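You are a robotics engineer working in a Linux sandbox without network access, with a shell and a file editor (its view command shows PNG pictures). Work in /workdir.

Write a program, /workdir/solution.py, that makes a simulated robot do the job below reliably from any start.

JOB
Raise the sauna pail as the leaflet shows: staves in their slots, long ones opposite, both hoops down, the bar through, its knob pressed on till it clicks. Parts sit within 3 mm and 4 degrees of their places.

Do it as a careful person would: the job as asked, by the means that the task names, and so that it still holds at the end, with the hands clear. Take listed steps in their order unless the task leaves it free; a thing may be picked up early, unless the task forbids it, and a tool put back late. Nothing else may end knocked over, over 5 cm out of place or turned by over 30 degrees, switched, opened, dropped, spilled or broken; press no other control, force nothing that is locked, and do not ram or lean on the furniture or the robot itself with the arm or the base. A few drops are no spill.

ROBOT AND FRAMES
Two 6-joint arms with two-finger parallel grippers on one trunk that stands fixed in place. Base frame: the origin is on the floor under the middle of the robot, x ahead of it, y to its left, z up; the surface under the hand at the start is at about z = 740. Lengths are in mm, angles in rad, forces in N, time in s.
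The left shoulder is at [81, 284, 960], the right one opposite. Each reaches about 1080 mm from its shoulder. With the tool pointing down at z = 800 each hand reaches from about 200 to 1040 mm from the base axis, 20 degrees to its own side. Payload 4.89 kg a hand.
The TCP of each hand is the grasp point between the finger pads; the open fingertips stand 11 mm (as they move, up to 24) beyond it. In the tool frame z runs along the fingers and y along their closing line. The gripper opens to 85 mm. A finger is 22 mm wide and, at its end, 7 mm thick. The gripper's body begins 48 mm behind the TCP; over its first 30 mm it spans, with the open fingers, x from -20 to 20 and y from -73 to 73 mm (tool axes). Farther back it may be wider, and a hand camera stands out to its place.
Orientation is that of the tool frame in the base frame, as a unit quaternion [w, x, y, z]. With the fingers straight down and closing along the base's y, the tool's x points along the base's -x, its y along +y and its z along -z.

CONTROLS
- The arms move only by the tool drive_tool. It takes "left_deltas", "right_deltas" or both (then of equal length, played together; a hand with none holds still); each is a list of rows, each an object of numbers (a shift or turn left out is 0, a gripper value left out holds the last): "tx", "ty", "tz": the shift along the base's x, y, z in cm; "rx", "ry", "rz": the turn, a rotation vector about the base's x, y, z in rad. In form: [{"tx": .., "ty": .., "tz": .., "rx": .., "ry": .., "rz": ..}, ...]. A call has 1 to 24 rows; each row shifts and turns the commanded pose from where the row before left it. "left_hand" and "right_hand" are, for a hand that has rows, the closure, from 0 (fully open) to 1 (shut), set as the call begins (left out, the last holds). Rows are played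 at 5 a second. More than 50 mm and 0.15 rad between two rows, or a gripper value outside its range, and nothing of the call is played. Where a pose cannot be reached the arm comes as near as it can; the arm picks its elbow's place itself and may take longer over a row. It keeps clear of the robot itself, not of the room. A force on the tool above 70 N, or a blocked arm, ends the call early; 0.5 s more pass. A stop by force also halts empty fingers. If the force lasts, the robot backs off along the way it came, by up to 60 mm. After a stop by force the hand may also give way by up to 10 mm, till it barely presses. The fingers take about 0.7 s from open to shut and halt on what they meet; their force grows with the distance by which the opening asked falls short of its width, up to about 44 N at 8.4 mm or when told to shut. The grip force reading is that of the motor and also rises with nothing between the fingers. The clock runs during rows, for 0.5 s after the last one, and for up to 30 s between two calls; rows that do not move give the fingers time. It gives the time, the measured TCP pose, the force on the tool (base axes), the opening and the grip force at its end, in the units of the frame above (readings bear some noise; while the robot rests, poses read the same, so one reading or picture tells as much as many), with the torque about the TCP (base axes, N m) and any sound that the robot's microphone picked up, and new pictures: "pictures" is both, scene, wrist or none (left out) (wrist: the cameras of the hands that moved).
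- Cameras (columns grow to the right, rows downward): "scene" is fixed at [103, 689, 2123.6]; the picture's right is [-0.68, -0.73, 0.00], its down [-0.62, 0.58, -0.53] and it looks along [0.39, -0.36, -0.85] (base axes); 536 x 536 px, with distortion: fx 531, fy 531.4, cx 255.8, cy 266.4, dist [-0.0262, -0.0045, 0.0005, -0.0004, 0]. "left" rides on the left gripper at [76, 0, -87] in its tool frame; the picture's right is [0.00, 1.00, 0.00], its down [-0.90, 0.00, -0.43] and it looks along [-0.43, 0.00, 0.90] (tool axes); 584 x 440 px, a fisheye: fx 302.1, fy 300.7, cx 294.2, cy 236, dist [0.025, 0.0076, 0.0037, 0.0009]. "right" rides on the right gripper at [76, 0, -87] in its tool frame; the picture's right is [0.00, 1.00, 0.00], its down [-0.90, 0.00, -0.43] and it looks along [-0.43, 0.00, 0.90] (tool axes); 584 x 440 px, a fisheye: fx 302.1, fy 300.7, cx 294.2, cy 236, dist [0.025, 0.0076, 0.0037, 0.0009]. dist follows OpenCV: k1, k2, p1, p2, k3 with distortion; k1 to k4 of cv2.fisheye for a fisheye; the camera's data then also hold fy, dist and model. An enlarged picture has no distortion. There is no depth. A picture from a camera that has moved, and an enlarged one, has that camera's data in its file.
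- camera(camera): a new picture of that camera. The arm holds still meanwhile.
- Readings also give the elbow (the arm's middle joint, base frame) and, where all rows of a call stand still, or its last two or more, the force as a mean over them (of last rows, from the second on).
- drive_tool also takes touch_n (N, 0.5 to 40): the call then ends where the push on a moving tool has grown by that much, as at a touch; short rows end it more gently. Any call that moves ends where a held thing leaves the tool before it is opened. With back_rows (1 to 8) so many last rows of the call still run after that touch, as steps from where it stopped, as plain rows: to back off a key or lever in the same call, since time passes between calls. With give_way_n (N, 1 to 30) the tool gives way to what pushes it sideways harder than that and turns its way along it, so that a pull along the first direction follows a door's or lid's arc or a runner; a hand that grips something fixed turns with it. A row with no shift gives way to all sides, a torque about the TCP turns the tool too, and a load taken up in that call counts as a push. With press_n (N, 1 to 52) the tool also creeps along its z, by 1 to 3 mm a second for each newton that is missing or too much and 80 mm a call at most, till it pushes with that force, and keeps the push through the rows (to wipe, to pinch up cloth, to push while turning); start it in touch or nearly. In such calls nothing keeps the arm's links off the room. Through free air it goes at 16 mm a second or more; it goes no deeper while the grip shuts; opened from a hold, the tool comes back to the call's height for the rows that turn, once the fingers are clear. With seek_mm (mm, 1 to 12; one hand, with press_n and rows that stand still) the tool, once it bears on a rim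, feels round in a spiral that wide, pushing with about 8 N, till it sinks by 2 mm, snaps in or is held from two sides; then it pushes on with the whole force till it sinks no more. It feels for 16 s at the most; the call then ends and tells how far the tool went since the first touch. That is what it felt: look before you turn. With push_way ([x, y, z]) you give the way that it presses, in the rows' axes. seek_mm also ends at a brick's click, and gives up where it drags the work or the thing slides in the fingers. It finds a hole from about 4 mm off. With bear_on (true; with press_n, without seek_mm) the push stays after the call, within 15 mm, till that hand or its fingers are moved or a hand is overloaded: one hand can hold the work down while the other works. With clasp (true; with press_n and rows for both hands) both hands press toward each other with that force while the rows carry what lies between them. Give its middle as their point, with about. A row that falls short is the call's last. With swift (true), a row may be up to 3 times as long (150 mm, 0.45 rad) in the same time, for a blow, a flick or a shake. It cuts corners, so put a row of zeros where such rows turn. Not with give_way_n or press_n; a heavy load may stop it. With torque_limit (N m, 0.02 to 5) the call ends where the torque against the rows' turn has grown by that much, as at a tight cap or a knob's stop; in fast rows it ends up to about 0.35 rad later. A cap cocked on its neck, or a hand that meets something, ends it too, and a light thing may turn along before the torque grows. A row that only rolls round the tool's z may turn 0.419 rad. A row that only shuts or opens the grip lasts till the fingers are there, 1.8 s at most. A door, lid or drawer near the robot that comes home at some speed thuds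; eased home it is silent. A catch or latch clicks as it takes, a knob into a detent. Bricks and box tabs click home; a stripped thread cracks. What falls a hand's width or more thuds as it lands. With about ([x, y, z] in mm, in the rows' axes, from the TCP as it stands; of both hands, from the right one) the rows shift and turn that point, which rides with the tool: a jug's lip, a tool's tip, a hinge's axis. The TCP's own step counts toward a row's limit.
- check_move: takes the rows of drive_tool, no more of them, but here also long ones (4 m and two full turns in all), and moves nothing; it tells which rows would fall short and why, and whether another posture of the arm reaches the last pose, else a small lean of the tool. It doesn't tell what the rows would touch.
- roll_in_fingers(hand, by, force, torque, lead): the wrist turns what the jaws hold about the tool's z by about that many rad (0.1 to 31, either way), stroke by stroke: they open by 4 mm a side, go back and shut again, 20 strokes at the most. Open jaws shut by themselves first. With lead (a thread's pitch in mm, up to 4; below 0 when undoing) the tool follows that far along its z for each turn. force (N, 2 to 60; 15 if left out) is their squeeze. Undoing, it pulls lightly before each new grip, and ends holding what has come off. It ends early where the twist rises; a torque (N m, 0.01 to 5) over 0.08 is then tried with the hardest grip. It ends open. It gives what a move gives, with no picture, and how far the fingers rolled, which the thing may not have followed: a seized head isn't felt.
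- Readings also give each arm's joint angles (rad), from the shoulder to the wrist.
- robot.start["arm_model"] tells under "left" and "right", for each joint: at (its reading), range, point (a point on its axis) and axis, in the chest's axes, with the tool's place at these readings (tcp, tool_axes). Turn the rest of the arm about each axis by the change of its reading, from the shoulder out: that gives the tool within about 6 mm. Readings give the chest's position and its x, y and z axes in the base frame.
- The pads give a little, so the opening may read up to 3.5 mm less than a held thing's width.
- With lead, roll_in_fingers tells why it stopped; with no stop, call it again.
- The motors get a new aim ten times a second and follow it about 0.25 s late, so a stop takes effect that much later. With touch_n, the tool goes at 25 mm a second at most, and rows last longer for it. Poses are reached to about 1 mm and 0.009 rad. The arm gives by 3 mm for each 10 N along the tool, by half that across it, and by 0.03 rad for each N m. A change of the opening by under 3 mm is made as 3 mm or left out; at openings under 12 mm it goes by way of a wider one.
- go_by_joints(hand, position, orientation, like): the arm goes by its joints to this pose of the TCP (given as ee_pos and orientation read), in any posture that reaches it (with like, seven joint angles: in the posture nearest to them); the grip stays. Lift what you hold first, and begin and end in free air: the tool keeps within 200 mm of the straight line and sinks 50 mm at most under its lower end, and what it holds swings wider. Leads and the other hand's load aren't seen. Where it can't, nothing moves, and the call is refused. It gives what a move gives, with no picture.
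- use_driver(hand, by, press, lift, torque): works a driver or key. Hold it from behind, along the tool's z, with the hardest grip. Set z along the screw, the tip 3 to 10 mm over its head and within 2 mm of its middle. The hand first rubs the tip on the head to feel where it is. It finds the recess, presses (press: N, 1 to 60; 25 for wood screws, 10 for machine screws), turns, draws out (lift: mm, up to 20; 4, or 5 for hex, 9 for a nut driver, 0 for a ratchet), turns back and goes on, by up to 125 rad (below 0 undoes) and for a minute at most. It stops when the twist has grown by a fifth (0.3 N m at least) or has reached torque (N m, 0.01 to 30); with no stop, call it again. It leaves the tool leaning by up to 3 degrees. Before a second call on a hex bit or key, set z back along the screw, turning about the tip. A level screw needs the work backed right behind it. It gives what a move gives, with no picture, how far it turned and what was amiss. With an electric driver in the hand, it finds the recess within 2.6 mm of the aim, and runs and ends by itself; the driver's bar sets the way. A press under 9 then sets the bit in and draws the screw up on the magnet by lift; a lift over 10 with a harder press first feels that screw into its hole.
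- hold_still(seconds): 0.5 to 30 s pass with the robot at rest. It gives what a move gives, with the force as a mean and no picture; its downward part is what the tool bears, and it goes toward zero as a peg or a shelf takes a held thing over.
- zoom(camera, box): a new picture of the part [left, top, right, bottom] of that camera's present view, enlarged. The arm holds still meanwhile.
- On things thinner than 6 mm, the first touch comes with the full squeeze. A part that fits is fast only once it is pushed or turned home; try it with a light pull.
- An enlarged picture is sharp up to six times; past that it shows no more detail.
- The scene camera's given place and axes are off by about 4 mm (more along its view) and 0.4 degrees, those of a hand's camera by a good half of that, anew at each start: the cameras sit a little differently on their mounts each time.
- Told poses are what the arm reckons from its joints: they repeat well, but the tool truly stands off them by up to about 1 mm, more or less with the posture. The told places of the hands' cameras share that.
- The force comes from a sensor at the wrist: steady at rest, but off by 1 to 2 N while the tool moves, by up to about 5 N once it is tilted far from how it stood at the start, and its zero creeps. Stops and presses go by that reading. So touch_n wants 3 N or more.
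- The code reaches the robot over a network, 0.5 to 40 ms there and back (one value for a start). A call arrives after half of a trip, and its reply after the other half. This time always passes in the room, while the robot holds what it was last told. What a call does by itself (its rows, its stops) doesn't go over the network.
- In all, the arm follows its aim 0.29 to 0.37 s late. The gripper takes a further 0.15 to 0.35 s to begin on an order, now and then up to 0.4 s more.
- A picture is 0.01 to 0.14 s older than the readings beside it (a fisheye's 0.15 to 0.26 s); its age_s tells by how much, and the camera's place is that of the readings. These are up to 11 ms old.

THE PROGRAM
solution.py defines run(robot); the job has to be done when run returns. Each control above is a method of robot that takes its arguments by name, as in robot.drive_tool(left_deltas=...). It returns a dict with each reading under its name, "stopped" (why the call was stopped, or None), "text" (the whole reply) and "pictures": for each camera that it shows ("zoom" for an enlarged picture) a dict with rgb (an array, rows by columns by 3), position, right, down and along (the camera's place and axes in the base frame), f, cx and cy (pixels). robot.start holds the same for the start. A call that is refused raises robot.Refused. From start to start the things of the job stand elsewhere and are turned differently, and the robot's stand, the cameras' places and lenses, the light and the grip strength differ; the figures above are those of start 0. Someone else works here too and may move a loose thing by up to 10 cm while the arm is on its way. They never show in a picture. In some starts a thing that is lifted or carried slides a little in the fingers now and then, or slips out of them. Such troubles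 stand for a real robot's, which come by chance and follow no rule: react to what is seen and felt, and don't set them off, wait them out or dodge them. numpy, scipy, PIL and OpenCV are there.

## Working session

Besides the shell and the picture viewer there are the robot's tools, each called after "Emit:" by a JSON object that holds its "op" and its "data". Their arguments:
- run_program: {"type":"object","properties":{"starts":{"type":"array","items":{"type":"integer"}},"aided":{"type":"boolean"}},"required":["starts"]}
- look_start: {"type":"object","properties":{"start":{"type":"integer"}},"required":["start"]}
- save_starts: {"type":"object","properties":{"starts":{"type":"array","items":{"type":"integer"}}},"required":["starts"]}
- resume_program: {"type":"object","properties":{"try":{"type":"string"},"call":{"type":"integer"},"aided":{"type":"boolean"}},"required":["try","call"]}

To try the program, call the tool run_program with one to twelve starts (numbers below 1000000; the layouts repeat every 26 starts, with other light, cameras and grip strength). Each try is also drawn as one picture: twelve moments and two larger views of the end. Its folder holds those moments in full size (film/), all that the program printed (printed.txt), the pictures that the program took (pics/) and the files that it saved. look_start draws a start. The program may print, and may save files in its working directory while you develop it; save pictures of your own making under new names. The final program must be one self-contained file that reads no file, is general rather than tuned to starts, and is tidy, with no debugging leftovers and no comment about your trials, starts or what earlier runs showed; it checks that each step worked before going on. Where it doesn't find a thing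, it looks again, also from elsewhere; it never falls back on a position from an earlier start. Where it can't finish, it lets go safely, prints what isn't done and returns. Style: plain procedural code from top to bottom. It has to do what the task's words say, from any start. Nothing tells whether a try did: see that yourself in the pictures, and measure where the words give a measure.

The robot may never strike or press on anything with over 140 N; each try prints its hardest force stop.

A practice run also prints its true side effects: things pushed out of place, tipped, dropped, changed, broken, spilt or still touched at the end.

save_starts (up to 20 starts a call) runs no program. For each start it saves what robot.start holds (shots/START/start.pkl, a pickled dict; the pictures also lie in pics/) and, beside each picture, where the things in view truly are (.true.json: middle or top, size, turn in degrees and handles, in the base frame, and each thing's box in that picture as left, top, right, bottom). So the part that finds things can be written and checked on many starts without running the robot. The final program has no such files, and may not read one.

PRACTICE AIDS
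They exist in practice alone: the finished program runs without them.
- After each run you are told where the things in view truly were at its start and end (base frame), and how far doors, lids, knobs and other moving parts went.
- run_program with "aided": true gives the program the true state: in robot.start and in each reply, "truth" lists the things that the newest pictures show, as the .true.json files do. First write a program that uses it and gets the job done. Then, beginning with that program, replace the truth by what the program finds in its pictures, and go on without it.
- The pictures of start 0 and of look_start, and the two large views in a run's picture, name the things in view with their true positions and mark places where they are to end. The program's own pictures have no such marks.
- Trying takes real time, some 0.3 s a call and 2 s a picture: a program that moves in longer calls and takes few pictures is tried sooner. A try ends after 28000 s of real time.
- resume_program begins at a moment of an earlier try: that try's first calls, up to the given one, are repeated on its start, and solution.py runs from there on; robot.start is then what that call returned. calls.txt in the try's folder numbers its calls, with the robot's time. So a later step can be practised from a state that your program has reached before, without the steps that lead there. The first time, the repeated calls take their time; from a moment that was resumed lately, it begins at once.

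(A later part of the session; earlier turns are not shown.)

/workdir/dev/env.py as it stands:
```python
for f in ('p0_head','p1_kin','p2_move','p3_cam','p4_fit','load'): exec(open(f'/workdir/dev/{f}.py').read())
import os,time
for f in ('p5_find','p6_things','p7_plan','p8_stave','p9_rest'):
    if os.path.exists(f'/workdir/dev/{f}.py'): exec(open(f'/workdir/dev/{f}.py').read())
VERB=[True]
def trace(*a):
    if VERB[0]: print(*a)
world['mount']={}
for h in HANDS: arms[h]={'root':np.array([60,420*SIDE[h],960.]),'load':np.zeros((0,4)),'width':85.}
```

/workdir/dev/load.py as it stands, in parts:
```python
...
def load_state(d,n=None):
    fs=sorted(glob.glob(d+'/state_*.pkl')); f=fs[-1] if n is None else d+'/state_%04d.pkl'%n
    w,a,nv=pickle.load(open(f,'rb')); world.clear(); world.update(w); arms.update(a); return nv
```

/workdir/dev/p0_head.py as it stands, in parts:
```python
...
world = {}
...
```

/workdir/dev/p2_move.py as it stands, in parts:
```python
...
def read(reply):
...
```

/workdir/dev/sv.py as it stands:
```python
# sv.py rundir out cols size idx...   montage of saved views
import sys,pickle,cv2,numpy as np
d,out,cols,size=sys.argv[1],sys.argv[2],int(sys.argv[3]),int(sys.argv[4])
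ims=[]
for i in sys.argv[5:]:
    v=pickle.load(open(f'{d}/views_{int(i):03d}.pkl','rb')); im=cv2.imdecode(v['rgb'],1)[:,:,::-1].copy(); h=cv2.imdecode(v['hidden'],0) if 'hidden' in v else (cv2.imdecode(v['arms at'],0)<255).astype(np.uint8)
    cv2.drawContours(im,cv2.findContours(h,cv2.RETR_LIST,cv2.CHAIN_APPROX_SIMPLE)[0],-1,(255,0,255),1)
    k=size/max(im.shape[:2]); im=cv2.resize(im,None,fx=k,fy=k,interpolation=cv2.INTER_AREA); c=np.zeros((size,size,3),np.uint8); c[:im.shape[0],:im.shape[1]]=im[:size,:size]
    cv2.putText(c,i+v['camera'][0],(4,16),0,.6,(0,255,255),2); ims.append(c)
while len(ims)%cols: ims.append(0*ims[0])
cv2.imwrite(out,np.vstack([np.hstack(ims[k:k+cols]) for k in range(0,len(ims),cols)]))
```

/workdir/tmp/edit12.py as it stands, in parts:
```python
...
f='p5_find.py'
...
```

```bash
cd /workdir; cat dev/p5_find.py; cat > tmp/a.py <<'E'
exec(open('/workdir/dev/env.py').read())
for s in (121,122,123):
    d=f'/workdir/runs/033_start{s}'; f=sorted(glob.glob(d+'/state_*.pkl'))[0]; load_state(d,int(f[-8:-4]))
    b=world['bench'].reshape(-1,2); print(s,b.min(0),b.max(0),world['base'][:3,3])
E
python3 tmp/a.py; python3 dev/sv.py runs/033_start122 tmp/a.png 6 300 13 14 15 16 17 18 19 20 21 22 23 24 25 26 27 28 29 30 31 32 33 34 35 36
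```

```text
# ---------------------------------------------------------------- models of the parts
def solid(pieces, spacing):
    """A body of convex pieces, each given by its corners: its planes and points along its edges."""
    planes = [np.unique(ConvexHull(corners).equations.round(4), axis=0) for corners in pieces]
    edges = []
    for corners, faces in zip(pieces, planes):
        on = np.abs(corners @ faces[:, :3].T + faces[:, 3]) < 0.05
        for a, b in itertools.combinations(range(len(faces)), 2):
            ends = corners[on[:, a] & on[:, b]]
            if len(ends) == 2:
                points, tangents = outline(ends, spacing, closed=False)
                share = length(ends[1] - ends[0]) / len(points) / spacing
                edges += [(p, t, faces[[a, b], :3], share) for p, t in zip(points, tangents)]
    points, tangents, normals, shares = map(np.array, zip(*edges))
    beside = points[:, None] + 0.3 * normals - 0.05 * unit(normals[:, ::-1] - normals)
    buried = np.any([(beside @ faces[:, :3].T + faces[:, 3] < 0.01).all(2).any(1) for faces in planes], 0)
    return {"planes": planes, "corners": np.concatenate(pieces), "points": points[~buried],
            "tangents": tangents[~buried], "normals": normals[~buried], "shares": shares[~buried]}


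def stave_section(radius, z):
    """Corners of a stave's cross-section where its outer face has this radius."""
    outer = [(radius - SLOT_RADIUS, 0, z)]
    outer += [(0.9813 * radius - SLOT_RADIUS, side * (0.1953 * radius - 0.27), z) for side in (-1, 1)]
    return outer + [(-7, side * 14.77, z) for side in (-1, 1)]


def stave_model(top, spacing):
    tenon = [(a * x, b * y, z) for x, y, z in ((4, 9.75, 0), (4, 9.75, 2.5 - TENON), (2.5, 8.25, -TENON))
             for a in (-1, 1) for b in (-1, 1)]
    lower = stave_section(91, 0) + stave_section(91, STEP)
    upper = stave_section(88, STEP) + stave_section(88, top - 8)[:3] + stave_section(83, top)
    model = solid([np.array(piece, float) for piece in (tenon, lower, upper)], spacing)
    model["shares"] *= np.where(np.abs(model["tangents"][:, 2]) < 0.9, 2, 1)
    model["shares"] *= np.where(model["points"][:, 2] < 0, 1.5, 1)
    return model


def joined(parts):
    """One model of several, each given with its pose."""
    whole = {"planes": [faces @ invert(T) for model, T in parts for faces in model["planes"]],
             "shares": np.concatenate([model["shares"] for model, _ in parts])}
    for key in ("corners", "points"):
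        whole[key] = np.concatenate([apply(T, model[key]) for model, T in parts])
    for key in ("tangents", "normals"):
        whole[key] = np.concatenate([model[key] @ T[:3, :3].T for model, T in parts])
    return whole


def depth_in(model, T, points):
    """How deep points lie inside the model at pose T; negative outside."""
    local = apply(invert(T), points)
    return np.max([-(local @ faces[:, :3].T + faces[:, 3]).max(-1) for faces in model["planes"]], 0)


def blocked(model, points, ways, margin=0.0):
    """Which rays, from points along ways in the model's frame, come within the margin of it."""
    hit = np.zeros(len(points), bool)
    for faces in model["planes"]:
        rate = ways @ faces[:, :3].T + 1e-9
        t = (margin - points @ faces[:, :3].T - faces[:, 3]) / rate
        hit |= np.where(rate < 0, t, 0).max(1) < np.where(rate > 0, t, np.inf).min(1)
    return hit


def visible_edges(model, T, eye, creases=0.0):
    """Points, tangents and weights of the edges seen from eye, and which are on the outline.

    The tangents run so that the body lies towards the normals that edge_hits gives.
    """
    sight = unit(apply(invert(T), eye) - model["points"])
    facing = (model["normals"] * sight[:, None]).sum(2)
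    rim = facing.min(1) <= 0
    sharp = (facing.min(1) > 0.2) & ((model["normals"][:, 0] * model["normals"][:, 1]).sum(1) < 0.9)
    k = np.flatnonzero((facing.max(1) > 0) & (rim | (sharp & (creases > 0))))
    outward = unit(model["normals"][k].sum(1))
    clear = ~blocked(model, model["points"][k] + 0.3 * outward, sight[k])
    k, outward = k[clear], outward[clear]
    tangents = model["tangents"][k]
    across = np.cross(sight[k], tangents)
    tangents = tangents * np.sign((across * outward).sum(1))[:, None]
    weights = model["shares"][k] * length(across) * np.where(rim[k], 1, creases)
    return apply(T, model["points"][k]), tangents @ T[:3, :3].T, weights, rim[k]


def fit_model(model, T, views, reaches, sign=1, spread=(6, 6, 6, 0.1, 0.1, 0.15), covers=()):
    """Moves a model onto the edges in the views. Gives its pose and the share of its outline found.

    Edges are sought within each of the reaches in turn; covers are models with poses that may hide them.
    """
    pivot = pose_of(model.get("pivot", (model["corners"].min(0) + model["corners"].max(0)) / 2))
    for reach in reaches:
        hits, unseen = [], 0.0
        for view in views:
            eye, scale = camera_pose(view)[:3, 3], scale_of(view, (T @ pivot)[:3, 3])
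            points, tangents, weights, rim = visible_edges(model, T, eye, 0.5 * (reach < 2))
            uv = project(view, points)
            shown = in_sight(view, points, uv, 5)
            for cover, pose in covers:
                shown &= ~blocked(cover, apply(invert(pose), points), (eye - points) @ pose[:3, :3], 1.0)
            unseen += weights[rim & ~shown].sum()
            if shown.sum() > 5:
                points, tangents, weights, rim = points[shown], tangents[shown], weights[shown], rim[shown]
                found, normal, firm = edge_hits(view, points, tangents, reach * scale + 1, sign * rim)
                hits.append((view, apply(invert(T @ pivot), points), found, normal, scale, weights, firm, rim))
        if not hits:
            return T, 0.0

        def misses(x):
            moved = T @ pivot @ nudge(x)
            return np.concatenate([((project(view, apply(moved, local)) - found) * normal).sum(1) / scale
                                   for view, local, found, normal, scale, *_ in hits])

        weights, firm, rim = (np.concatenate([hit[k] for hit in hits]) for k in (5, 6, 7))
        x = solve(misses, weights * firm / reach, np.zeros(6), np.array(spread, float), 0.8 * reach)
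        miss, T = misses(x), T @ pivot @ nudge(x) @ invert(pivot)
    met = weights * firm / (1 + miss ** 2)
    missed = (weights - met) * np.where(rim, 1, 0.15)
    return T, met.sum() / (met.sum() + missed.sum() + 0.3 * unseen)


def showing(views, points, most=5):
    """The views that show most of these points, and from nearest."""
    shares = [in_picture(view, project(view, points), 5).mean() for view in views]
    distances = [length(camera_pose(view)[:3, 3] - points.mean(0)) for view in views]
    order = sorted(range(len(views)), key=lambda k: distances[k] / 400 - shares[k])
    return [views[k] for k in order if shares[k] > 0.5][:most]


STAVES = {kind: stave_model(top, 5.0) for kind, top in TOP.items()}
ROUGH_STAVES = {kind: stave_model(top, 9.0) for kind, top in TOP.items()}
FLIPS = ((1, 1, 1), (-1, -1, 1), (1, -1, -1), (-1, 1, -1))


def stave_middle(kind):
    return np.array([0, 0, (TOP[kind] - TENON) / 2])


# ---------------------------------------------------------------- finding staves
PLAN_LEVEL, PLAN_STEP, PLAN_TURNS = TABLE + 15, 1.25, 48


def warmth(rgb):
    """Near zero on the bench's top and on paper, above 0.3 on wood."""
    rgb = rgb.astype(np.float32) + 15
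    return np.log(rgb[..., 0] / rgb[..., 2])


def wood_tint(rgb):
    """The warmth, taken for that of wood where the picture is too bright to show it."""
    return np.maximum(warmth(rgb), np.float32(0.3) * (rgb[..., 0] > 250))


def plan_view(view, centre, radius):
    """The view laid flat on the bench, with the strength of its edges in 16 directions."""
    low = np.round(centre[:2]) - 5 * (radius // 5)
    points = level_grid(low, low + 10 * (radius // 5), PLAN_LEVEL, PLAN_STEP)
    uv = project(view, points)
    seen = in_sight(view, points, uv)
    blur = max(0.5, 0.45 * PLAN_STEP * scale_of(view, centre))
    rgb = sample(cv2.GaussianBlur(view["rgb"], (0, 0), blur), uv)
    shades = np.dstack([np.log(rgb[..., 0].astype(np.float32) + 15), 0.6 * warmth(rgb)])
    slopes = [cv2.Sobel(shades, -1, dx, 1 - dx) * seen[..., None] for dx in (0, 1)]
    plan = {"view": view, "eye": camera_pose(view)[:3, 3], "low": low, "seen": seen, "rgb": rgb, "slopes": slopes}
    edges = [cv2.dilate(edge_strength(plan, k * np.pi / 8), np.ones((3, 3))) for k in range(16)]
    plan["edges"] = (100 * np.where(seen, edges, 0.45)).astype(np.uint8)
    return plan


def edge_strength(plan, angle):
    """From 0 to 1 where the plan gets lighter or warmer in this direction."""
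    c, s = float(np.cos(angle)), float(np.sin(angle))
    dx, dy = plan["slopes"]
    rise = cv2.addWeighted(dx, c, dy, s, 0) - 0.8 * np.abs(cv2.addWeighted(dy, c, dx, -s, 0))
    return np.sqrt(np.clip(np.maximum(rise[..., 0], rise[..., 1]) - 0.08, 0, 1))


def plan_spots(plan, points):
    """Row and column of the plan at which points appear."""
    eye = plan["eye"]
    flat = eye[:2] + (points[..., :2] - eye[:2]) * ((eye[2] - PLAN_LEVEL) / (eye[2] - points[..., 2:]))
    return (flat - plan["low"]) / PLAN_STEP


def cells(spots, size):
    index = np.clip(np.rint(spots).astype(int), 0, size - 1)
    return index[..., 0], index[..., 1]


def strip_maps(plan):
    """For each direction, how much the plan looks like a strip of light wood that runs this way.

    Each map is turned so that its strips run down the rows, and has a quarter of the rows.
    """
    size = len(plan["seen"])
    wood = np.clip((wood_tint(plan["rgb"]) - 0.1) / 0.15, 0, 1) * np.clip(plan["rgb"][..., 0] / np.float32(170), 0.6, 1)
    maps = []
    for angle in np.arange(PLAN_TURNS) * np.pi / PLAN_TURNS:
        layers = np.dstack([edge_strength(plan, angle + np.pi / 2), edge_strength(plan, angle - np.pi / 2), wood])
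        turn = cv2.getRotationMatrix2D(2 * ((size - 1) / 2,), -np.degrees(angle), 1)
        layers = cv2.dilate(cv2.warpAffine(layers, turn, (size, size)), np.ones((1, 2)))
        layers = cv2.blur(cv2.resize(layers, (size, size // 4), interpolation=cv2.INTER_AREA), (1, 13))
        maps.append(np.max([np.minimum(np.roll(layers[..., 0], half, 1), np.roll(layers[..., 1], -half, 1))
                            * cv2.blur(layers[..., 2], (2 * half - 5, 1)) * (1 if half > 11 else 0.8)
                            for half in range(5, 18)], 0))
    return np.array(maps, np.float16)


def strip_score(plan, middles, ways):
    """The strip maps' values for axes through middles along ways; NaN where the plan doesn't show them."""
    size = len(plan["seen"])
    spots = plan_spots(plan, middles)
    way = plan_spots(plan, middles + ways) - spots
    k = np.rint(np.arctan2(way[..., 1], way[..., 0]) * PLAN_TURNS / np.pi).astype(int) % PLAN_TURNS
    c, s, d = np.cos(k * np.pi / PLAN_TURNS), np.sin(k * np.pi / PLAN_TURNS), spots - (size - 1) / 2
    d = np.stack([c * d[..., 0] + s * d[..., 1], c * d[..., 1] - s * d[..., 0]], -1)
    rows, columns = cells(d + (size - 1) / 2, size)
    return np.where(plan["seen"][cells(spots, size)], plan["strips"][k, rows // 4, columns].astype(float), np.nan)


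def strip_axes(plans):
    """Axes in space, as merit, point and direction, along which the plans agree on a strip of wood."""
    found = []
    height, slope = grid(np.arange(TABLE + 7, TABLE + 62, 3), np.tan(np.radians(np.arange(-32, 33, 4))))
    possible = height - 30 * np.abs(slope) > TABLE + 6
    height, slope = height[possible], slope[possible]
    for plan in plans:
        middle, peaks = (len(plan["seen"]) - 1) / 2, []
        strips = np.array([cv2.blur(layer.astype(np.float32), (3, 3)) for layer in plan["strips"]])
        nearby = np.array([cv2.dilate(layer, np.ones((9, 7))) for layer in strips])
        for k, row, column in zip(*np.nonzero((strips == nearby) & (strips > 0.25))):
            R = rotation(EZ * k * np.pi / PLAN_TURNS)
            spot = R[:2, :2] @ [4 * row + 1.5 - middle, column - middle] + middle
            peaks.append((strips[k, row, column], np.append(plan["low"] + PLAN_STEP * spot, PLAN_LEVEL), R[:, 0]))
        for _, spot, way in distinct_axes(peaks, 0.94, 80):
            ray = (spot - plan["eye"]) / (PLAN_LEVEL - plan["eye"][2])
            middles = plan["eye"] + (height - plan["eye"][2])[:, None] * ray
            ways = unit(way + slope[:, None] * ray)
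            trio = middles + np.array([-15, 0, 15])[:, None, None] * ways
            scores = np.array([strip_score(other, trio, ways).mean(0) for other in plans])
            count = np.isfinite(scores).sum(0)
            merit = np.nansum(scores, 0) / (count + 0.3) * (count > 1) - 0.001 * (height - TABLE) - 0.1 * np.abs(slope)
            best = merit.argmax()
            found.append((merit[best], middles[best], ways[best]))
    return distinct_axes([axis for axis in found if axis[0] > 0.22], 0.99, 90)


def distinct_axes(axes, alike, most):
    """The best of the axes (merit, point, direction), leaving out those that repeat a better one."""
    kept = []
    for merit, point, way in sorted(axes, key=lambda axis: -axis[0]):
        if kept:
            points, ways = (np.array([axis[k] for axis in kept]) for k in (1, 2))
            along = ((point - points) * ways).sum(1)
            aside = length(point - points - along[:, None] * ways)
            if ((np.abs(ways @ way) > alike) & (np.abs(along) < 50) & (aside < 6)).any():
                continue
        kept.append((merit, point, way))
        if len(kept) == most:
            break
    return kept


def outline_score(model, T, shifts, plans):
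    """Mean strength of the plans' edges under the model's outline, for each shift of its pose T."""
    total, weight = 0.0, 0.0
    for plan in plans:
        points, tangents, weights, _ = visible_edges(model, T, plan["eye"])
        way = plan_spots(plan, points + tangents) - plan_spots(plan, points)
        k = np.rint(np.arctan2(-way[:, 0], way[:, 1]) * 8 / np.pi).astype(int) % 16
        spots = plan_spots(plan, points + shifts[:, None])
        total, weight = total + plan["edges"][(k, *cells(spots, len(plan["seen"])))] @ weights, weight + weights.sum()
    return total / weight / 100


def lying_guesses(middle, attitudes, plans):
    """For each kind, the best pose of a stave that lies through middle in one of the attitudes, with its score."""
    way = attitudes[0][:, 2]
    shifts = np.arange(-80, 81, 2.0)[:, None] * way

    def scored(kind, R):
        T = pose_of(middle - R @ stave_middle(kind), R)
        scores = outline_score(ROUGH_STAVES[kind], T, shifts, plans)
        return scores.max(), kind, pose_of(shifts[scores.argmax()]) @ T

    R = max((scored("short", R) for R in attitudes), key=lambda guess: guess[0])[2][:3, :3]
    return [max((scored(kind, R @ np.diag(signs)) for signs in FLIPS), key=lambda guess: guess[0]) for kind in TOP]


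def best_guesses(guesses):
    """The dozen best of the guesses (score, kind, pose), with three at the most in one place."""
    kept, places = [], []
    for score, kind, T in sorted(guesses, key=lambda guess: -guess[0]):
        middle = apply(T, stave_middle(kind))
        if score > 0.55 and sum(length(middle - place) < 20 for place in places) < 3:
            kept.append((score, kind, T))
            places.append(middle)
    return kept[:12]


def standing_guesses(plans):
    """Poses of staves that stand on end, with their scores."""
    size = len(plans[0]["seen"]) * PLAN_STEP
    feet = level_grid(plans[0]["low"], plans[0]["low"] + size, 0, 3.0).reshape(-1, 3)
    feet = feet[length((feet - world["base"][:3, 3])[:, :2]) > BASE_RADIUS + 10]
    woods = [np.where(plan["seen"], wood_tint(plan["rgb"]) > 0.2, 0.6) for plan in plans]
    for z in TABLE + np.array([115, 95, 75, 55, 35]):
        spots = [cells(plan_spots(plan, feet + z * EZ), len(wood)) for plan, wood in zip(plans, woods)]
        feet = feet[np.mean([wood[spot] for wood, spot in zip(woods, spots)], 0) > 0.8]
    guesses = []
    for turn, up, lift in itertools.product(np.arange(12) * np.pi / 12, (1, -1), (0, 7) if len(feet) else ()):
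        R = rotation(EZ * turn) @ np.diag([1, up, up])
        for part in np.array_split(feet, len(feet) // 150 + 1):
            middle = part.mean(0)
            T = pose_of(middle + (TABLE + lift + (TENON + TOP["short"]) / 2) * EZ - R @ stave_middle("short"), R)
            scores = outline_score(ROUGH_STAVES["short"], T, part - middle, plans)
            guesses.append((scores.max(), "short", pose_of(part[scores.argmax()] - middle) @ T))
    return best_guesses(guesses)


def leaning_guesses(plans):
    """Poses of short staves that lean against the pail from outside, with their scores."""
    size, half, guesses = len(plans[0]["seen"]) * PLAN_STEP, (TENON + TOP["short"]) / 2, []
    aside, out, lift = grid(0.036 * np.arange(-12, 13), UPPER_RADIUS + np.array([6, 10, 14]), [2, 12])
    for angle, tilt, up in itertools.product(np.arange(24) * np.pi / 12, np.radians([4, 12, 22, 33, 45, 56]), (1, -1)):
        lean = rotation(angle * EZ) @ rotation(-tilt * EY)
        tops = world["base"][:3, 3] * [1, 1, 0] + out[:, None] * heading(angle + aside)
        middles = tops + (TABLE + lift + 2 * half * lean[2, 2])[:, None] * EZ - half * lean[:, 2]
        middles = middles[(np.abs(middles[:, :2] - plans[0]["low"] - size / 2) < size / 2 - 30).all(1)]
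        if len(middles):
            T = pose_of(middles[0], lean @ np.diag([1, up, up])) @ pose_of(-stave_middle("short"))
            scores = outline_score(ROUGH_STAVES["short"], T, middles - middles[0], plans)
            guesses.append((scores.max(), "short", pose_of(middles[scores.argmax()] - middles[0]) @ T))
    return best_guesses(guesses)


def stave_core(stave):
    """Points spread over the stave's middle plane."""
    return apply(stave["pose"], np.stack(grid([-1.5], [-11, 0, 11], np.arange(5, TOP[stave["kind"]] - 4, 7)), -1))


def stave_centre(stave):
    return apply(stave["pose"], stave_middle(stave["kind"]))


def clash(a, b):
    """Whether two staves would take up the same room."""
    return (length(stave_centre(a) - stave_centre(b)) < 190
            and (depth_in(STAVES[a["kind"]], a["pose"], stave_core(b)) > -1).sum() > 3)


def fitted_stave(kind, T, views, known):
    """The stave that the views show near the pose T, with a grade from 0 to 1."""
    views = showing(views, apply(T, STAVES[kind]["corners"]))
    covers = [(STAVES[other["kind"]], other["pose"]) for other in known if length(stave_centre(other) - T[:3, 3]) < 260]
    T, grade = fit_model(ROUGH_STAVES[kind], T, views[:4], (4, 2.5), covers=covers)
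    if grade > 0.4:
        T, grade = max((fit_model(STAVES[kind], T @ np.diag(signs + (1,)), views, (2.2, 1.5), covers=covers)
                        for signs in FLIPS[:2]), key=lambda fit: fit[1])
    stave = {"kind": kind, "pose": T}
    core = stave_core(stave)
    spots = [(view, project(view, core)) for view in views]
    colours = [sample(view["rgb"], uv)[in_sight(view, core, uv)] for view, uv in spots]
    colours = np.concatenate(colours + [np.zeros((1, 3))])
    wooden = np.clip(5 * (wood_tint(colours) > 0.15).mean() - 3.6, 0, 1)
    light = np.clip(np.percentile(colours[:, 0], 80) / 60 - 1.3, 0, 1)
    stave["grade"] = grade * wooden * light * (len(views) > 1) * has_room(stave)
    return stave


def from_edge(point):
    """How far inside the bench's outline a point lies."""
    return cv2.pointPolygonTest(world["bench"], (float(point[0]), float(point[1])), True)


def has_room(stave):
    """Whether a stave can be there: on the bench and not inside anything fixed."""
    core = stave_core(stave)
    standing = [part for other in in_slots() for part in stave_boxes(other)]
    inside = box_gaps(np.hstack([core, np.zeros((len(core), 1))]), world["fixed"] + world["easel"] + standing, 1.0) < -1
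    return from_edge(core.mean(0)) > -25 and inside.mean() < 0.15 and TABLE - 3 < core[:, 2].min() < TABLE + 60


def at_wall(stave):
    """Whether a stave stands at the pail's wall, whose own edges look much like one."""
    return abs(stave["pose"][2, 2]) > 0.6 and length((stave_centre(stave) - world["base"][:3, 3])[:2]) < 140


def as_long(stave):
    """Poses of a long stave of which only as much shows as of this short one."""
    middle = pose_of(stave_middle("short"))
    return [stave["pose"] @ middle @ np.diag(signs + (1,)) @ invert(middle) @ shift(z=z)
            for signs in FLIPS[::3] for z in (0, TOP["short"] - TOP["long"]) if stave["kind"] == "short"]


def find_staves(views, centre, radius, more_views=()):
    """The staves that the views show within the radius round centre."""
    plans = [plan_view(view, centre, radius + 55) for view in views]
    for plan in plans:
        plan["strips"] = strip_maps(plan)
    staves, doubtful = [], []

    def best_fit(guesses):
        least = max(0.55, max(guess[0] for guess in guesses) - 0.12)
        fits = [fitted_stave(kind, T, [*views, *more_views], []) for score, kind, T in guesses
                if score >= least and has_room({"kind": kind, "pose": shift(z=3) @ T})]
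        return max(fits + [{"grade": 0}], key=lambda fit: fit["grade"])

    def weigh(guesses):
        stave = best_fit(guesses)
        if 0.35 < stave["grade"] < 0.85:
            again = lying_guesses(stave_centre(stave), [stave["pose"][:3, :3]], plans)
            stave = max(stave, best_fit(again), key=lambda fit: fit["grade"])
        sure = stave["grade"] > 0.75 and not any(clash(other, stave) for other in staves)
        (staves if sure else doubtful).append(stave)

    def taken(point, way):
        return any(depth_in(STAVES[other["kind"]], other["pose"], point) > -10
                   and abs(way @ other["pose"][:3, 2]) > 0.85 for other in staves)

    for guess in (leaning_guesses(plans) if world["placed"] else []) + standing_guesses(plans):
        if not taken(apply(guess[2], stave_middle("short")), guess[2][:3, 2]):
            weigh([guess])
    rolls = rotation(np.radians([0, -22, 22, -50, 50, -75, 75, 90])[:, None] * EZ)
    for _, point, way in strip_axes(plans):
        if not taken(point, way):
            weigh(lying_guesses(point, axes_from(way, np.cross(EZ, way)) @ rolls, plans))
    for stave in sorted(doubtful, key=lambda fit: -fit["grade"]):
        if stave["grade"] > 0.35 and not any(clash(other, stave) for other in staves):
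            guesses = [(stave["kind"], stave["pose"])]
            guesses += [("long", T) for T in as_long(stave) if has_room({"kind": "long", "pose": T})]
            stave = max((fitted_stave(kind, T, [*views, *more_views], staves + in_slots()) for kind, T in guesses),
                        key=lambda fit: fit["grade"] + 0.07 * (fit["kind"] == "long"))
            if stave["grade"] > (0.64 if at_wall(stave) else 0.5) and not any(clash(other, stave) for other in staves):
                staves.append(stave)
    return staves
121 [ 459.66 -698.04] [1179.66  595.96] [709.66 -50.04 764.21]
122 [462.08 -32.08] [1178.08  647.92] [710.08  -0.08 763.59]
123 [ 461.54 -746.39] [1179.54  547.61] [ 709.54 -100.39  763.74]
```

View /workdir/tmp/a.png

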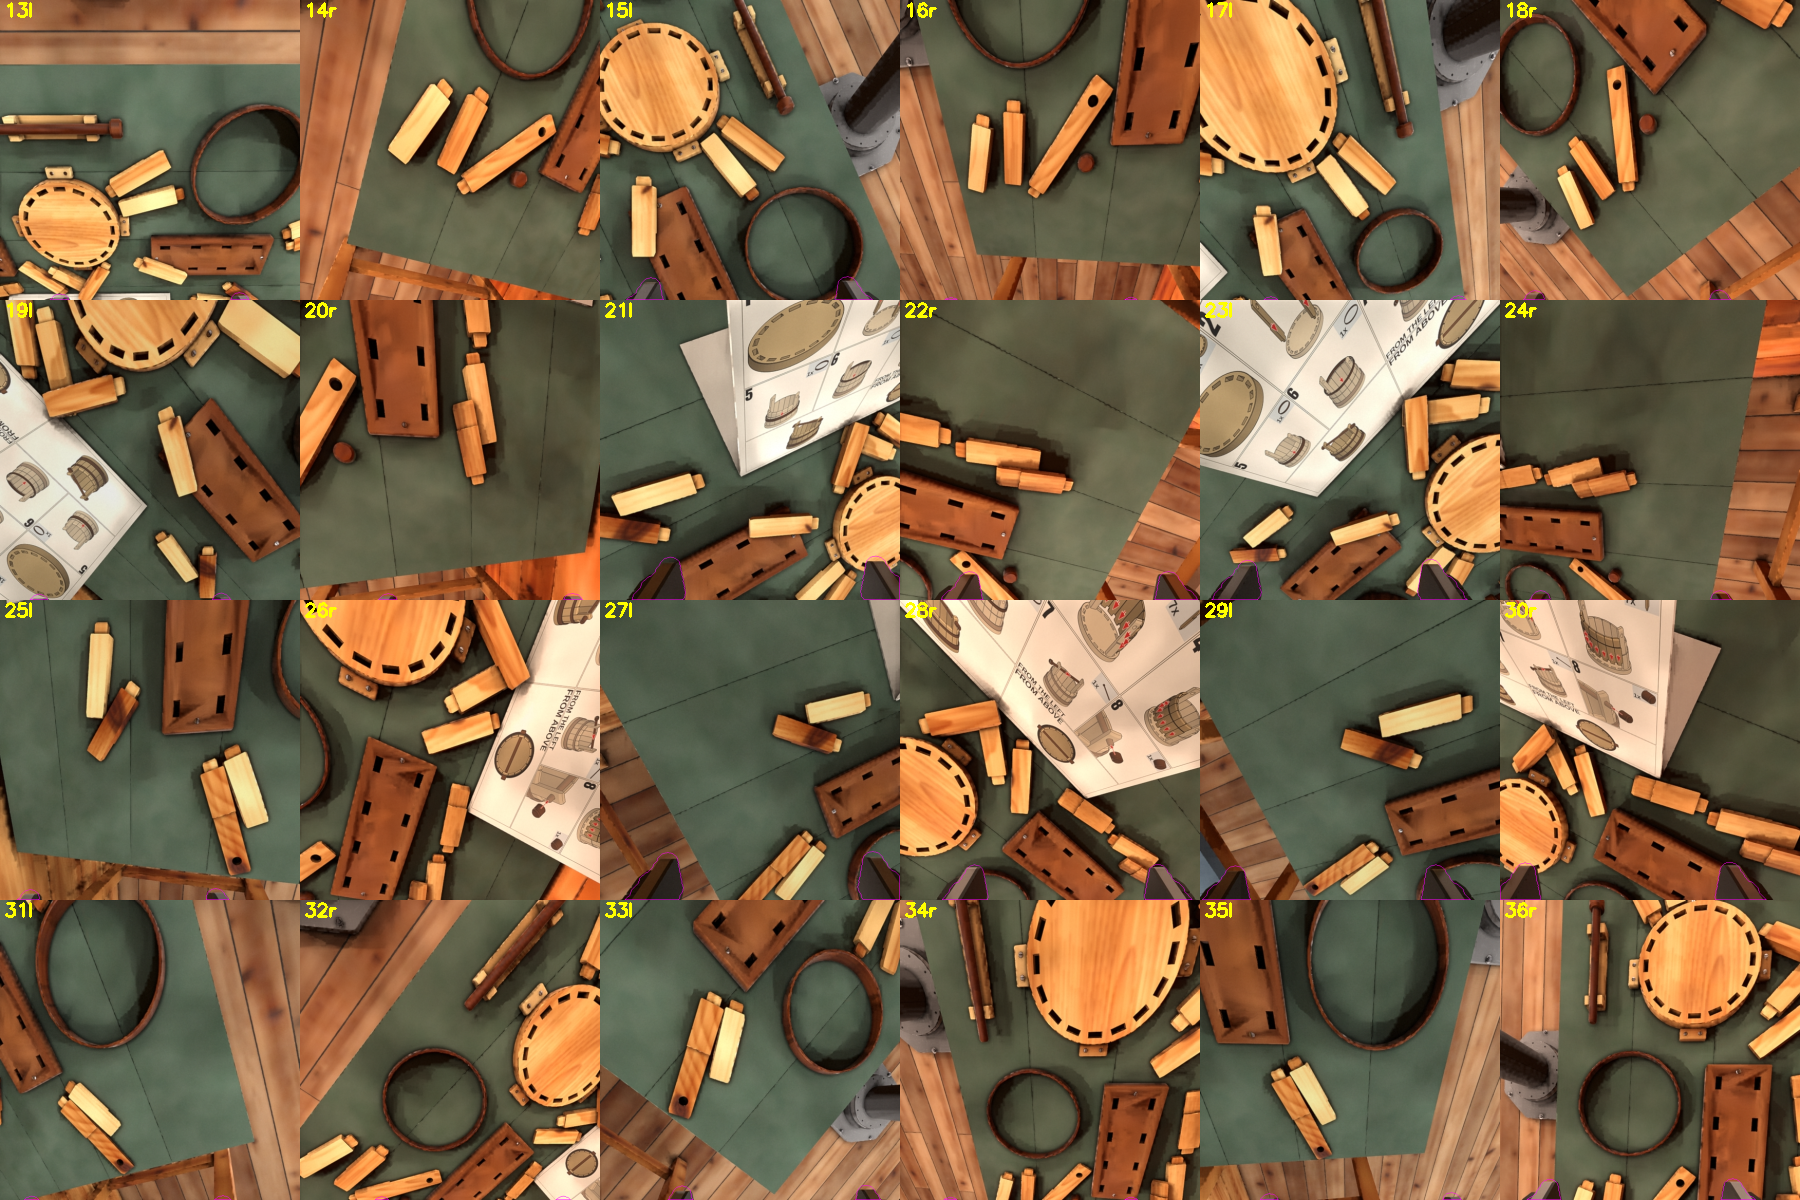

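```bash
cd /workdir; cat dev/p4_fit.py; cat dev/p10_run.py; grep -n "def calibrate" -A48 dev/p*.py | head -120; grep -n "make_view\|take_view(" dev/p*.py; ls runs | wc -l; ls runs | sed 's/_start.*//' | uniq -c
```

```text
# ---------------------------------------------------------------- fitting edges to pictures
def edge_hits(view, points, tangents, reach, sign=0):
    """Looks across model edges, up to reach pixels, for the picture's edges.

    Gives the pixels found, the edges' normals and a weight for each. A sign up to 1 favours edges that
    get redder towards their normal, as light wood does; one down to -1 those that get less green, as dark wood does.
    """
    uv = project(view, points)
    along = unit(project(view, points + 0.5 * tangents) - uv)
    normal = np.stack([-along[:, 1], along[:, 0]], -1)
    spacing = max(1.0, reach / 14)
    offsets = spacing * np.arange(-int(reach / spacing) - 2, int(reach / spacing) + 3)
    spots = (uv[:, None, None] + offsets[None, :, None, None] * normal[:, None, None]
             + np.array([-3, -1, 1, 3])[None, None, :, None] * along[:, None, None])
    colours = sample(view["rgb"], spots).astype(np.float32).mean(2)
    change = (colours[:, 2:] - colours[:, :-2]) / (colours[:, 2:] + colours[:, :-2] + 60).mean(2, keepdims=True)
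    sign = np.reshape(sign, (-1, 1))
    strength = length(change) * (1 - 0.85 * np.abs(sign) * np.where(sign > 0, change[..., 0] < 0, change[..., 1] > 0))
    middle, offsets = strength[:, 1:-1], offsets[2:-2]
    peak = (middle >= strength[:, :-2]) & (middle >= strength[:, 2:]) & (middle > 0.02)
    merit = peak * np.sqrt(np.clip(middle, 0, 0.25)) * np.exp(-0.5 * (offsets / (0.7 * reach)) ** 2)
    best, rows = merit.argmax(1), np.arange(len(uv))
    before, top, after = (strength[rows, best + k] for k in range(3))
    found = uv + normal * (offsets[best] + spacing * np.clip(
        0.5 * (after - before) / np.maximum(2 * top - before - after, 1e-6), -0.5, 0.5))[:, None]
    usable = (merit[rows, best] > 0) & in_sight(view, points, found, 4)
    return found, normal, usable * np.clip(top / 0.1, 0, 1)


def solve(misses, weights, start, spread, tolerance, rounds=3):
    """Robust least squares; spread tells how far each value is expected to lie from zero."""
    x, size = start.copy(), np.minimum(spread, 1.0) * 1e-3
    for k in range(rounds):
        miss = misses(x)
        if k == 0:
            slopes = np.stack([(misses(x + step) - miss) / step.sum() for step in np.diag(size)], -1)
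        w = weights / (1 + (miss / tolerance) ** 2) ** 2
        x += np.linalg.solve(slopes.T @ (w[:, None] * slopes) + np.diag(spread ** -2.0),
                             -slopes.T @ (w * miss) - x / spread ** 2)
    return x


def nudge(x):
    """The pose change of three shifts and a rotation vector."""
    return pose_of(x[:3], rotation(x[3:6]))


def scale_of(view, point):
    """Pixels for each mm at a point."""
    d = apply(invert(camera_pose(view)), point)
    return view["focal"][0] / max(length(d) if view["model"] == "fisheye" else d[2], 20)


def outline(corners, spacing, closed=True):
    """Points and tangents along the sides of a polygon."""
    corners = np.array(corners, float)
    points, tangents = [], []
    for a, b in zip(corners if closed else corners[:-1], np.roll(corners, -1, 0)):
        count = max(1, int(round(length(b - a) / spacing)))
        points.append(a + (np.arange(count)[:, None] + 0.5) / count * (b - a))
        tangents.append(np.tile(unit(b - a), (count, 1)))
    return np.concatenate(points), np.concatenate(tangents)


def slot_frame(k):
    """Slot k in the base's frame: x points outward."""
    return turned(EZ * k * PITCH) @ shift(x=SLOT_RADIUS)


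def slot_edges(frames):
    a, b = SLOT_WIDTH / 2, SLOT_LENGTH / 2
    points, tangents = outline([(a, b, 0), (-a, b, 0), (-a, -b, 0), (a, -b, 0)], 4.5)
    return (np.concatenate([apply(T, points) for T in frames]),
            np.concatenate([tangents @ T[:3, :3].T for T in frames]))


# ---------------------------------------------------------------- the base and the cameras' mounts
def spot_base(view):
    """How clearly the view shows a ring of slots, and the ring's pose."""
    step = 2.0
    points = level_grid((400, -450), (1100, 450), TABLE + BASE_HEIGHT, step)
    red = sample(view["rgb"], project(view, points), cv2.BORDER_CONSTANT)[..., 0].astype(np.float32)
    wood = cv2.morphologyEx(red, cv2.MORPH_CLOSE, np.ones((9, 9)))
    dark = np.clip((wood - red) / (wood + 40), 0, 0.5)
    x, y = np.meshgrid(*2 * [np.arange(-46, 47) * step], indexing="ij")
    ring = np.exp(-0.5 * ((np.hypot(x, y) - SLOT_RADIUS) / 3.5) ** 2)
    wave = ring * np.exp(1j * SLOTS * np.arctan2(y, x)) / ring.sum()
    answer = cv2.filter2D(dark, -1, wave.real) + 1j * cv2.filter2D(dark, -1, wave.imag)
    best = np.unravel_index(np.abs(answer).argmax(), answer.shape)
    return np.abs(answer[best]), pose_of(points[best], rotation(EZ * np.angle(answer[best]) / SLOTS))


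def fit_mount(hand, views):
    """Fits the camera's mounting error and the base's pose to views of the slots."""
    points, tangents = slot_edges([slot_frame(k) for k in range(SLOTS)])
    spots = [spot_base(view)[1] for view in views]
    start = spots[int(np.argsort([length((T - world["base"])[:3, 3]) for T in spots])[len(spots) // 2])]
    hits = []
    for view, T in zip(views, spots):
        for reach in (2.5, 1.2, 0.6):
            scale = scale_of(view, T[:3, 3])
            found, normal, weight = edge_hits(view, apply(T, points), tangents @ T[:3, :3].T, reach * scale + 1, 1)

            def misses(x):
                return ((project(view, apply(T @ nudge(x), points)) - found) * normal).sum(1) / scale

            T = T @ nudge(solve(misses, 9 * weight, np.zeros(6), np.array([5, 5, 5, 0.02, 0.02, 0.02]), reach / 2))
        weight = weight * (np.abs(misses(np.zeros(6))) < 0.4)
        trace("slots", hand, round(weight.mean(), 2), T[:3, 3], np.abs(misses(np.zeros(6)))[weight > 0].mean())  #DEV
        if weight.mean() > 0.25 and length((T - start)[:3, 3]) < 15:
            hits.append((view, found, normal, weight, scale))
    if len(hits) < 3:
        return None

    def misses(x):
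        placed = apply(start @ nudge(x[6:]), points)
        return np.concatenate([((to_pixels(view, apply(invert(view["told"] @ nudge(x)), placed)) - found)
                                * normal).sum(1) / scale for view, found, normal, _, scale in hits])

    x, spread = np.zeros(12), np.array([2.5, 2.5, 2.5, 0.005, 0.005, 0.005, 9, 9, 0.7, 0.002, 0.002, 0.03])
    for tolerance in (20, 5, 2):
        x = solve(misses, 0.25 * np.concatenate([hit[3] for hit in hits]), x, spread, tolerance)
    world["mount"][hand] = nudge(x)
    w = np.concatenate([hit[3] for hit in hits]); trace("mount", hand, x[:3], x[3:6] * 1000, (start @ nudge(x[6:]))[:3, 3], x[9:] * 1000, "rms", np.sqrt((misses(x) ** 2 * w).sum() / w.sum()))  #DEV
    return start @ nudge(x[6:])




# ---------------------------------------------------------------- the job
STEPS = {"wide": fit_hoop, "narrow": fit_hoop, "bar": thread_bar, "knob": press_knob, "pail": true_up}


def finish_pail(robot):
    """Makes the moves of the first step that isn't done, and recovers from trouble, till all are done."""
    troubles = {name: 0 for name in STEPS}
    for _ in range(80):
        name = next((name for name in STEPS if name not in world["fitted"]), None)
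        if name is None:
            return
        trace("===", name, "calls", world["calls"])  #DEV
        snapshot()  #DEV
        world["troubles"] = troubles[name]
        try:
            if world["base in doubt"] and not any(arms[hand]["engaged"] for hand in HANDS):
                look_at_base(robot)
            STEPS[name](robot, name)
        except Trouble as trouble:
            trace("TROUBLE", trouble)  #DEV
            world["troubles"] = troubles[name] = troubles[name] + 1
            if troubles[name] > 8:
                raise
            recover(robot)
        if name in world["fitted"]:
            world.update({"bumps": [], "doubts": [], "base in doubt": name == "narrow"})
    raise Trouble("the %s didn't come to sit in its place" % NAMES[name])


def withdraw(robot):
    """Empties the hands and takes them clear of the work."""
    if holder() and has_stave_by_end(holder()):
        with contextlib.suppress(Trouble, robot.Refused):
            hand_over(robot, holder(), None)
    for hand in HANDS:
        if holds(hand):
            set_down(robot, hand)
        forget_load(hand)
    if "base" in world:
        travel(robot, {hand: rest_pose(hand) for hand in HANDS}, {hand: OPEN for hand in HANDS})


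def run(robot):
    try:
        get_ready(robot)
        raise_staves(robot)
        finish_pail(robot)
        print("The pail is raised.")
    except (Trouble, robot.Refused) as trouble:
        missing = ["%d staves" % (SLOTS - len(world["placed"]))] * (len(world["placed"]) < SLOTS)
        missing += [NAMES[name] for name in STEPS if name not in world["fitted"]]
        print("Stopped, as %s. Not done: %s." % (trouble, ", ".join(missing)))
    withdraw(robot)
    trace("END", world["calls"])  #DEV
dev/p8_stave.py:15:def calibrate(robot, hand):
dev/p8_stave.py-16-    """Learns from views of the slots how the hand's camera sits, and where the base is for this arm."""
dev/p8_stave.py-17-    centre, side, views = world["base"][:3, 3], SIDE[hand], []
dev/p8_stave.py-18-    q = inverse(hand, pose_of(centre + [-60, 60 * side, 150], axes_from(-EZ, EY)))[0]
dev/p8_stave.py-19-    for roll, eye in ((-2.3, (0, 0, 260)), (-0.8, (-170, 0, 230)), (-0.8, (0, 0, 260)), (0.8, (0, 0, 260)),
dev/p8_stave.py-20-                      (0.8, (-30, 170 * side, 230)), (2.3, (0, 0, 260))):
dev/p8_stave.py-21-        T = look_pose(hand, centre, centre + eye, start=np.append(q[:5], roll))
dev/p8_stave.py-22-        if T is not None and travel(robot, {hand: T}, still=2):
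dev/p8_stave.py-23-            views.append(take_view(robot, hand, around(centre, 102)))
dev/p8_stave.py-24-    for _ in range(2):
dev/p8_stave.py-25-        world["bases"][hand] = fit_mount(hand, views) if views else None
dev/p8_stave.py-26-    if world["bases"][hand] is None:
dev/p8_stave.py-27-        raise Trouble("the base's slots weren't seen clearly")
dev/p8_stave.py-28-
dev/p8_stave.py-29-
dev/p8_stave.py-30-def survey(robot, rows=2):
dev/p8_stave.py-31-    """Views of the whole bench, which is split into patches: a list of their centres, radii and views."""
dev/p8_stave.py-32-    patches, steps = [], np.arange(rows) - (rows - 1) / 2
dev/p8_stave.py-33-    ways, radius = heading(0.7 * world["surveys"] + np.pi * np.array([1, 1 / 3, -1 / 3])), 430 / rows
dev/p8_stave.py-34-    world["surveys"] += 1
dev/p8_stave.py-35-    for k, y in enumerate(640 / rows * steps):
dev/p8_stave.py-36-        for x in 50 + 560 / rows * steps[::(-1) ** k]:
dev/p8_stave.py-37-            centres = {hand: world["base"][:3, 3] + [x, 320 * SIDE[hand] + y, -10] for hand in HANDS}
dev/p8_stave.py-38-            views = {hand: [] for hand in HANDS}
dev/p8_stave.py-39-            for eye in (280 * ways + 800 * EZ) / rows:
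dev/p8_stave.py-40-                goals = {hand: look_pose(hand, centre, centre + eye) for hand, centre in centres.items()}
dev/p8_stave.py-41-                goals = {hand: T for hand, T in goals.items() if T is not None}
dev/p8_stave.py-42-                if travel(robot, goals, {hand: OPEN for hand in HANDS}, still=2):
dev/p8_stave.py-43-                    for hand in goals:
dev/p8_stave.py-44-                        views[hand].append(take_view(robot, hand, around(centres[hand], radius)))
dev/p8_stave.py-45-            patches += [(centres[hand], radius, views[hand]) for hand in HANDS if len(views[hand]) > 1]
dev/p8_stave.py-46-    if not patches:
dev/p8_stave.py-47-        raise Trouble("no place to look at the bench from")
dev/p8_stave.py-48-    return patches
dev/p8_stave.py-49-
dev/p8_stave.py-50-
dev/p8_stave.py-51-def take_stock(robot, rows=2):
dev/p8_stave.py-52-    """Surveys the bench and enters all that stands or lies on it."""
dev/p8_stave.py-53-    patches = survey(robot, rows)
dev/p8_stave.py-54-    views = [view for _, _, some in patches for view in some]
dev/p8_stave.py-55-    if not world["fixed"]:
dev/p8_stave.py-56-        find_fixed(views)
dev/p8_stave.py-57-    find_easel(views)
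dev/p8_stave.py-58-    found = [stave for centre, radius, some in patches for stave in find_staves(
dev/p8_stave.py-59-        some, centre, radius, [view for other, _, more in patches if other is not centre for view in more])
dev/p8_stave.py-60-        ] if len(world["placed"]) < SLOTS else []
dev/p8_stave.py-61-    world["staves"], world["fresh"] = [], []
dev/p8_stave.py-62-    for stave in sorted(found, key=lambda stave: -stave["grade"]):
dev/p8_stave.py-63-        if not any(clash(other, stave) for other in world["staves"]):
dev/p3_cam.py:2:def make_view(picture, camera):
dev/p3_cam.py:77:def take_view(robot, hand, points=None):
dev/p3_cam.py:80:        view = make_view(robot.camera(camera=hand)["pictures"][hand], hand)
dev/p3_cam.py:87:        view = make_view(robot.zoom(camera=hand, box=[int(v) for v in (*low, *high)])["pictures"]["zoom"], hand)
dev/p8_stave.py:23:            views.append(take_view(robot, hand, around(centre, 102)))
dev/p8_stave.py:44:                        views[hand].append(take_view(robot, hand, around(centres[hand], radius)))
dev/p8_stave.py:81:            views.append(take_view(robot, hand, around(centre, radius)))
dev/p8_stave.py:108:    view = take_view(robot, hand, apply(world["bases"][hand], points))
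dev/p8_stave.py:234:    views = [take_view(robot, hand, surroundings(kind, T, 18)) for hand in (judge, OTHER[judge])]
dev/p8_stave.py:298:    view, upright = take_view(robot, hand, surroundings(kind, S, 10)), np.abs(S[2, :3]) > 0.7
dev/p8_stave.py:664:        arms[hand] = {"lens": make_view(robot.start["pictures"][hand], hand),
143
      1 003
      1 004
      1 005
      3 006
      1 007
      1 008
      1 009
     10 010
      2 011
      4 012
      1 013
      1 014
      1 015
      1 016
      1 017
     10 018
      1 019
     12 020
      1 021
      1 022
      1 023
     12 024
     12 025
     12 026
      1 027
     12 028
     12 029
      1 030
     12 031
      1 032
     12 033
```

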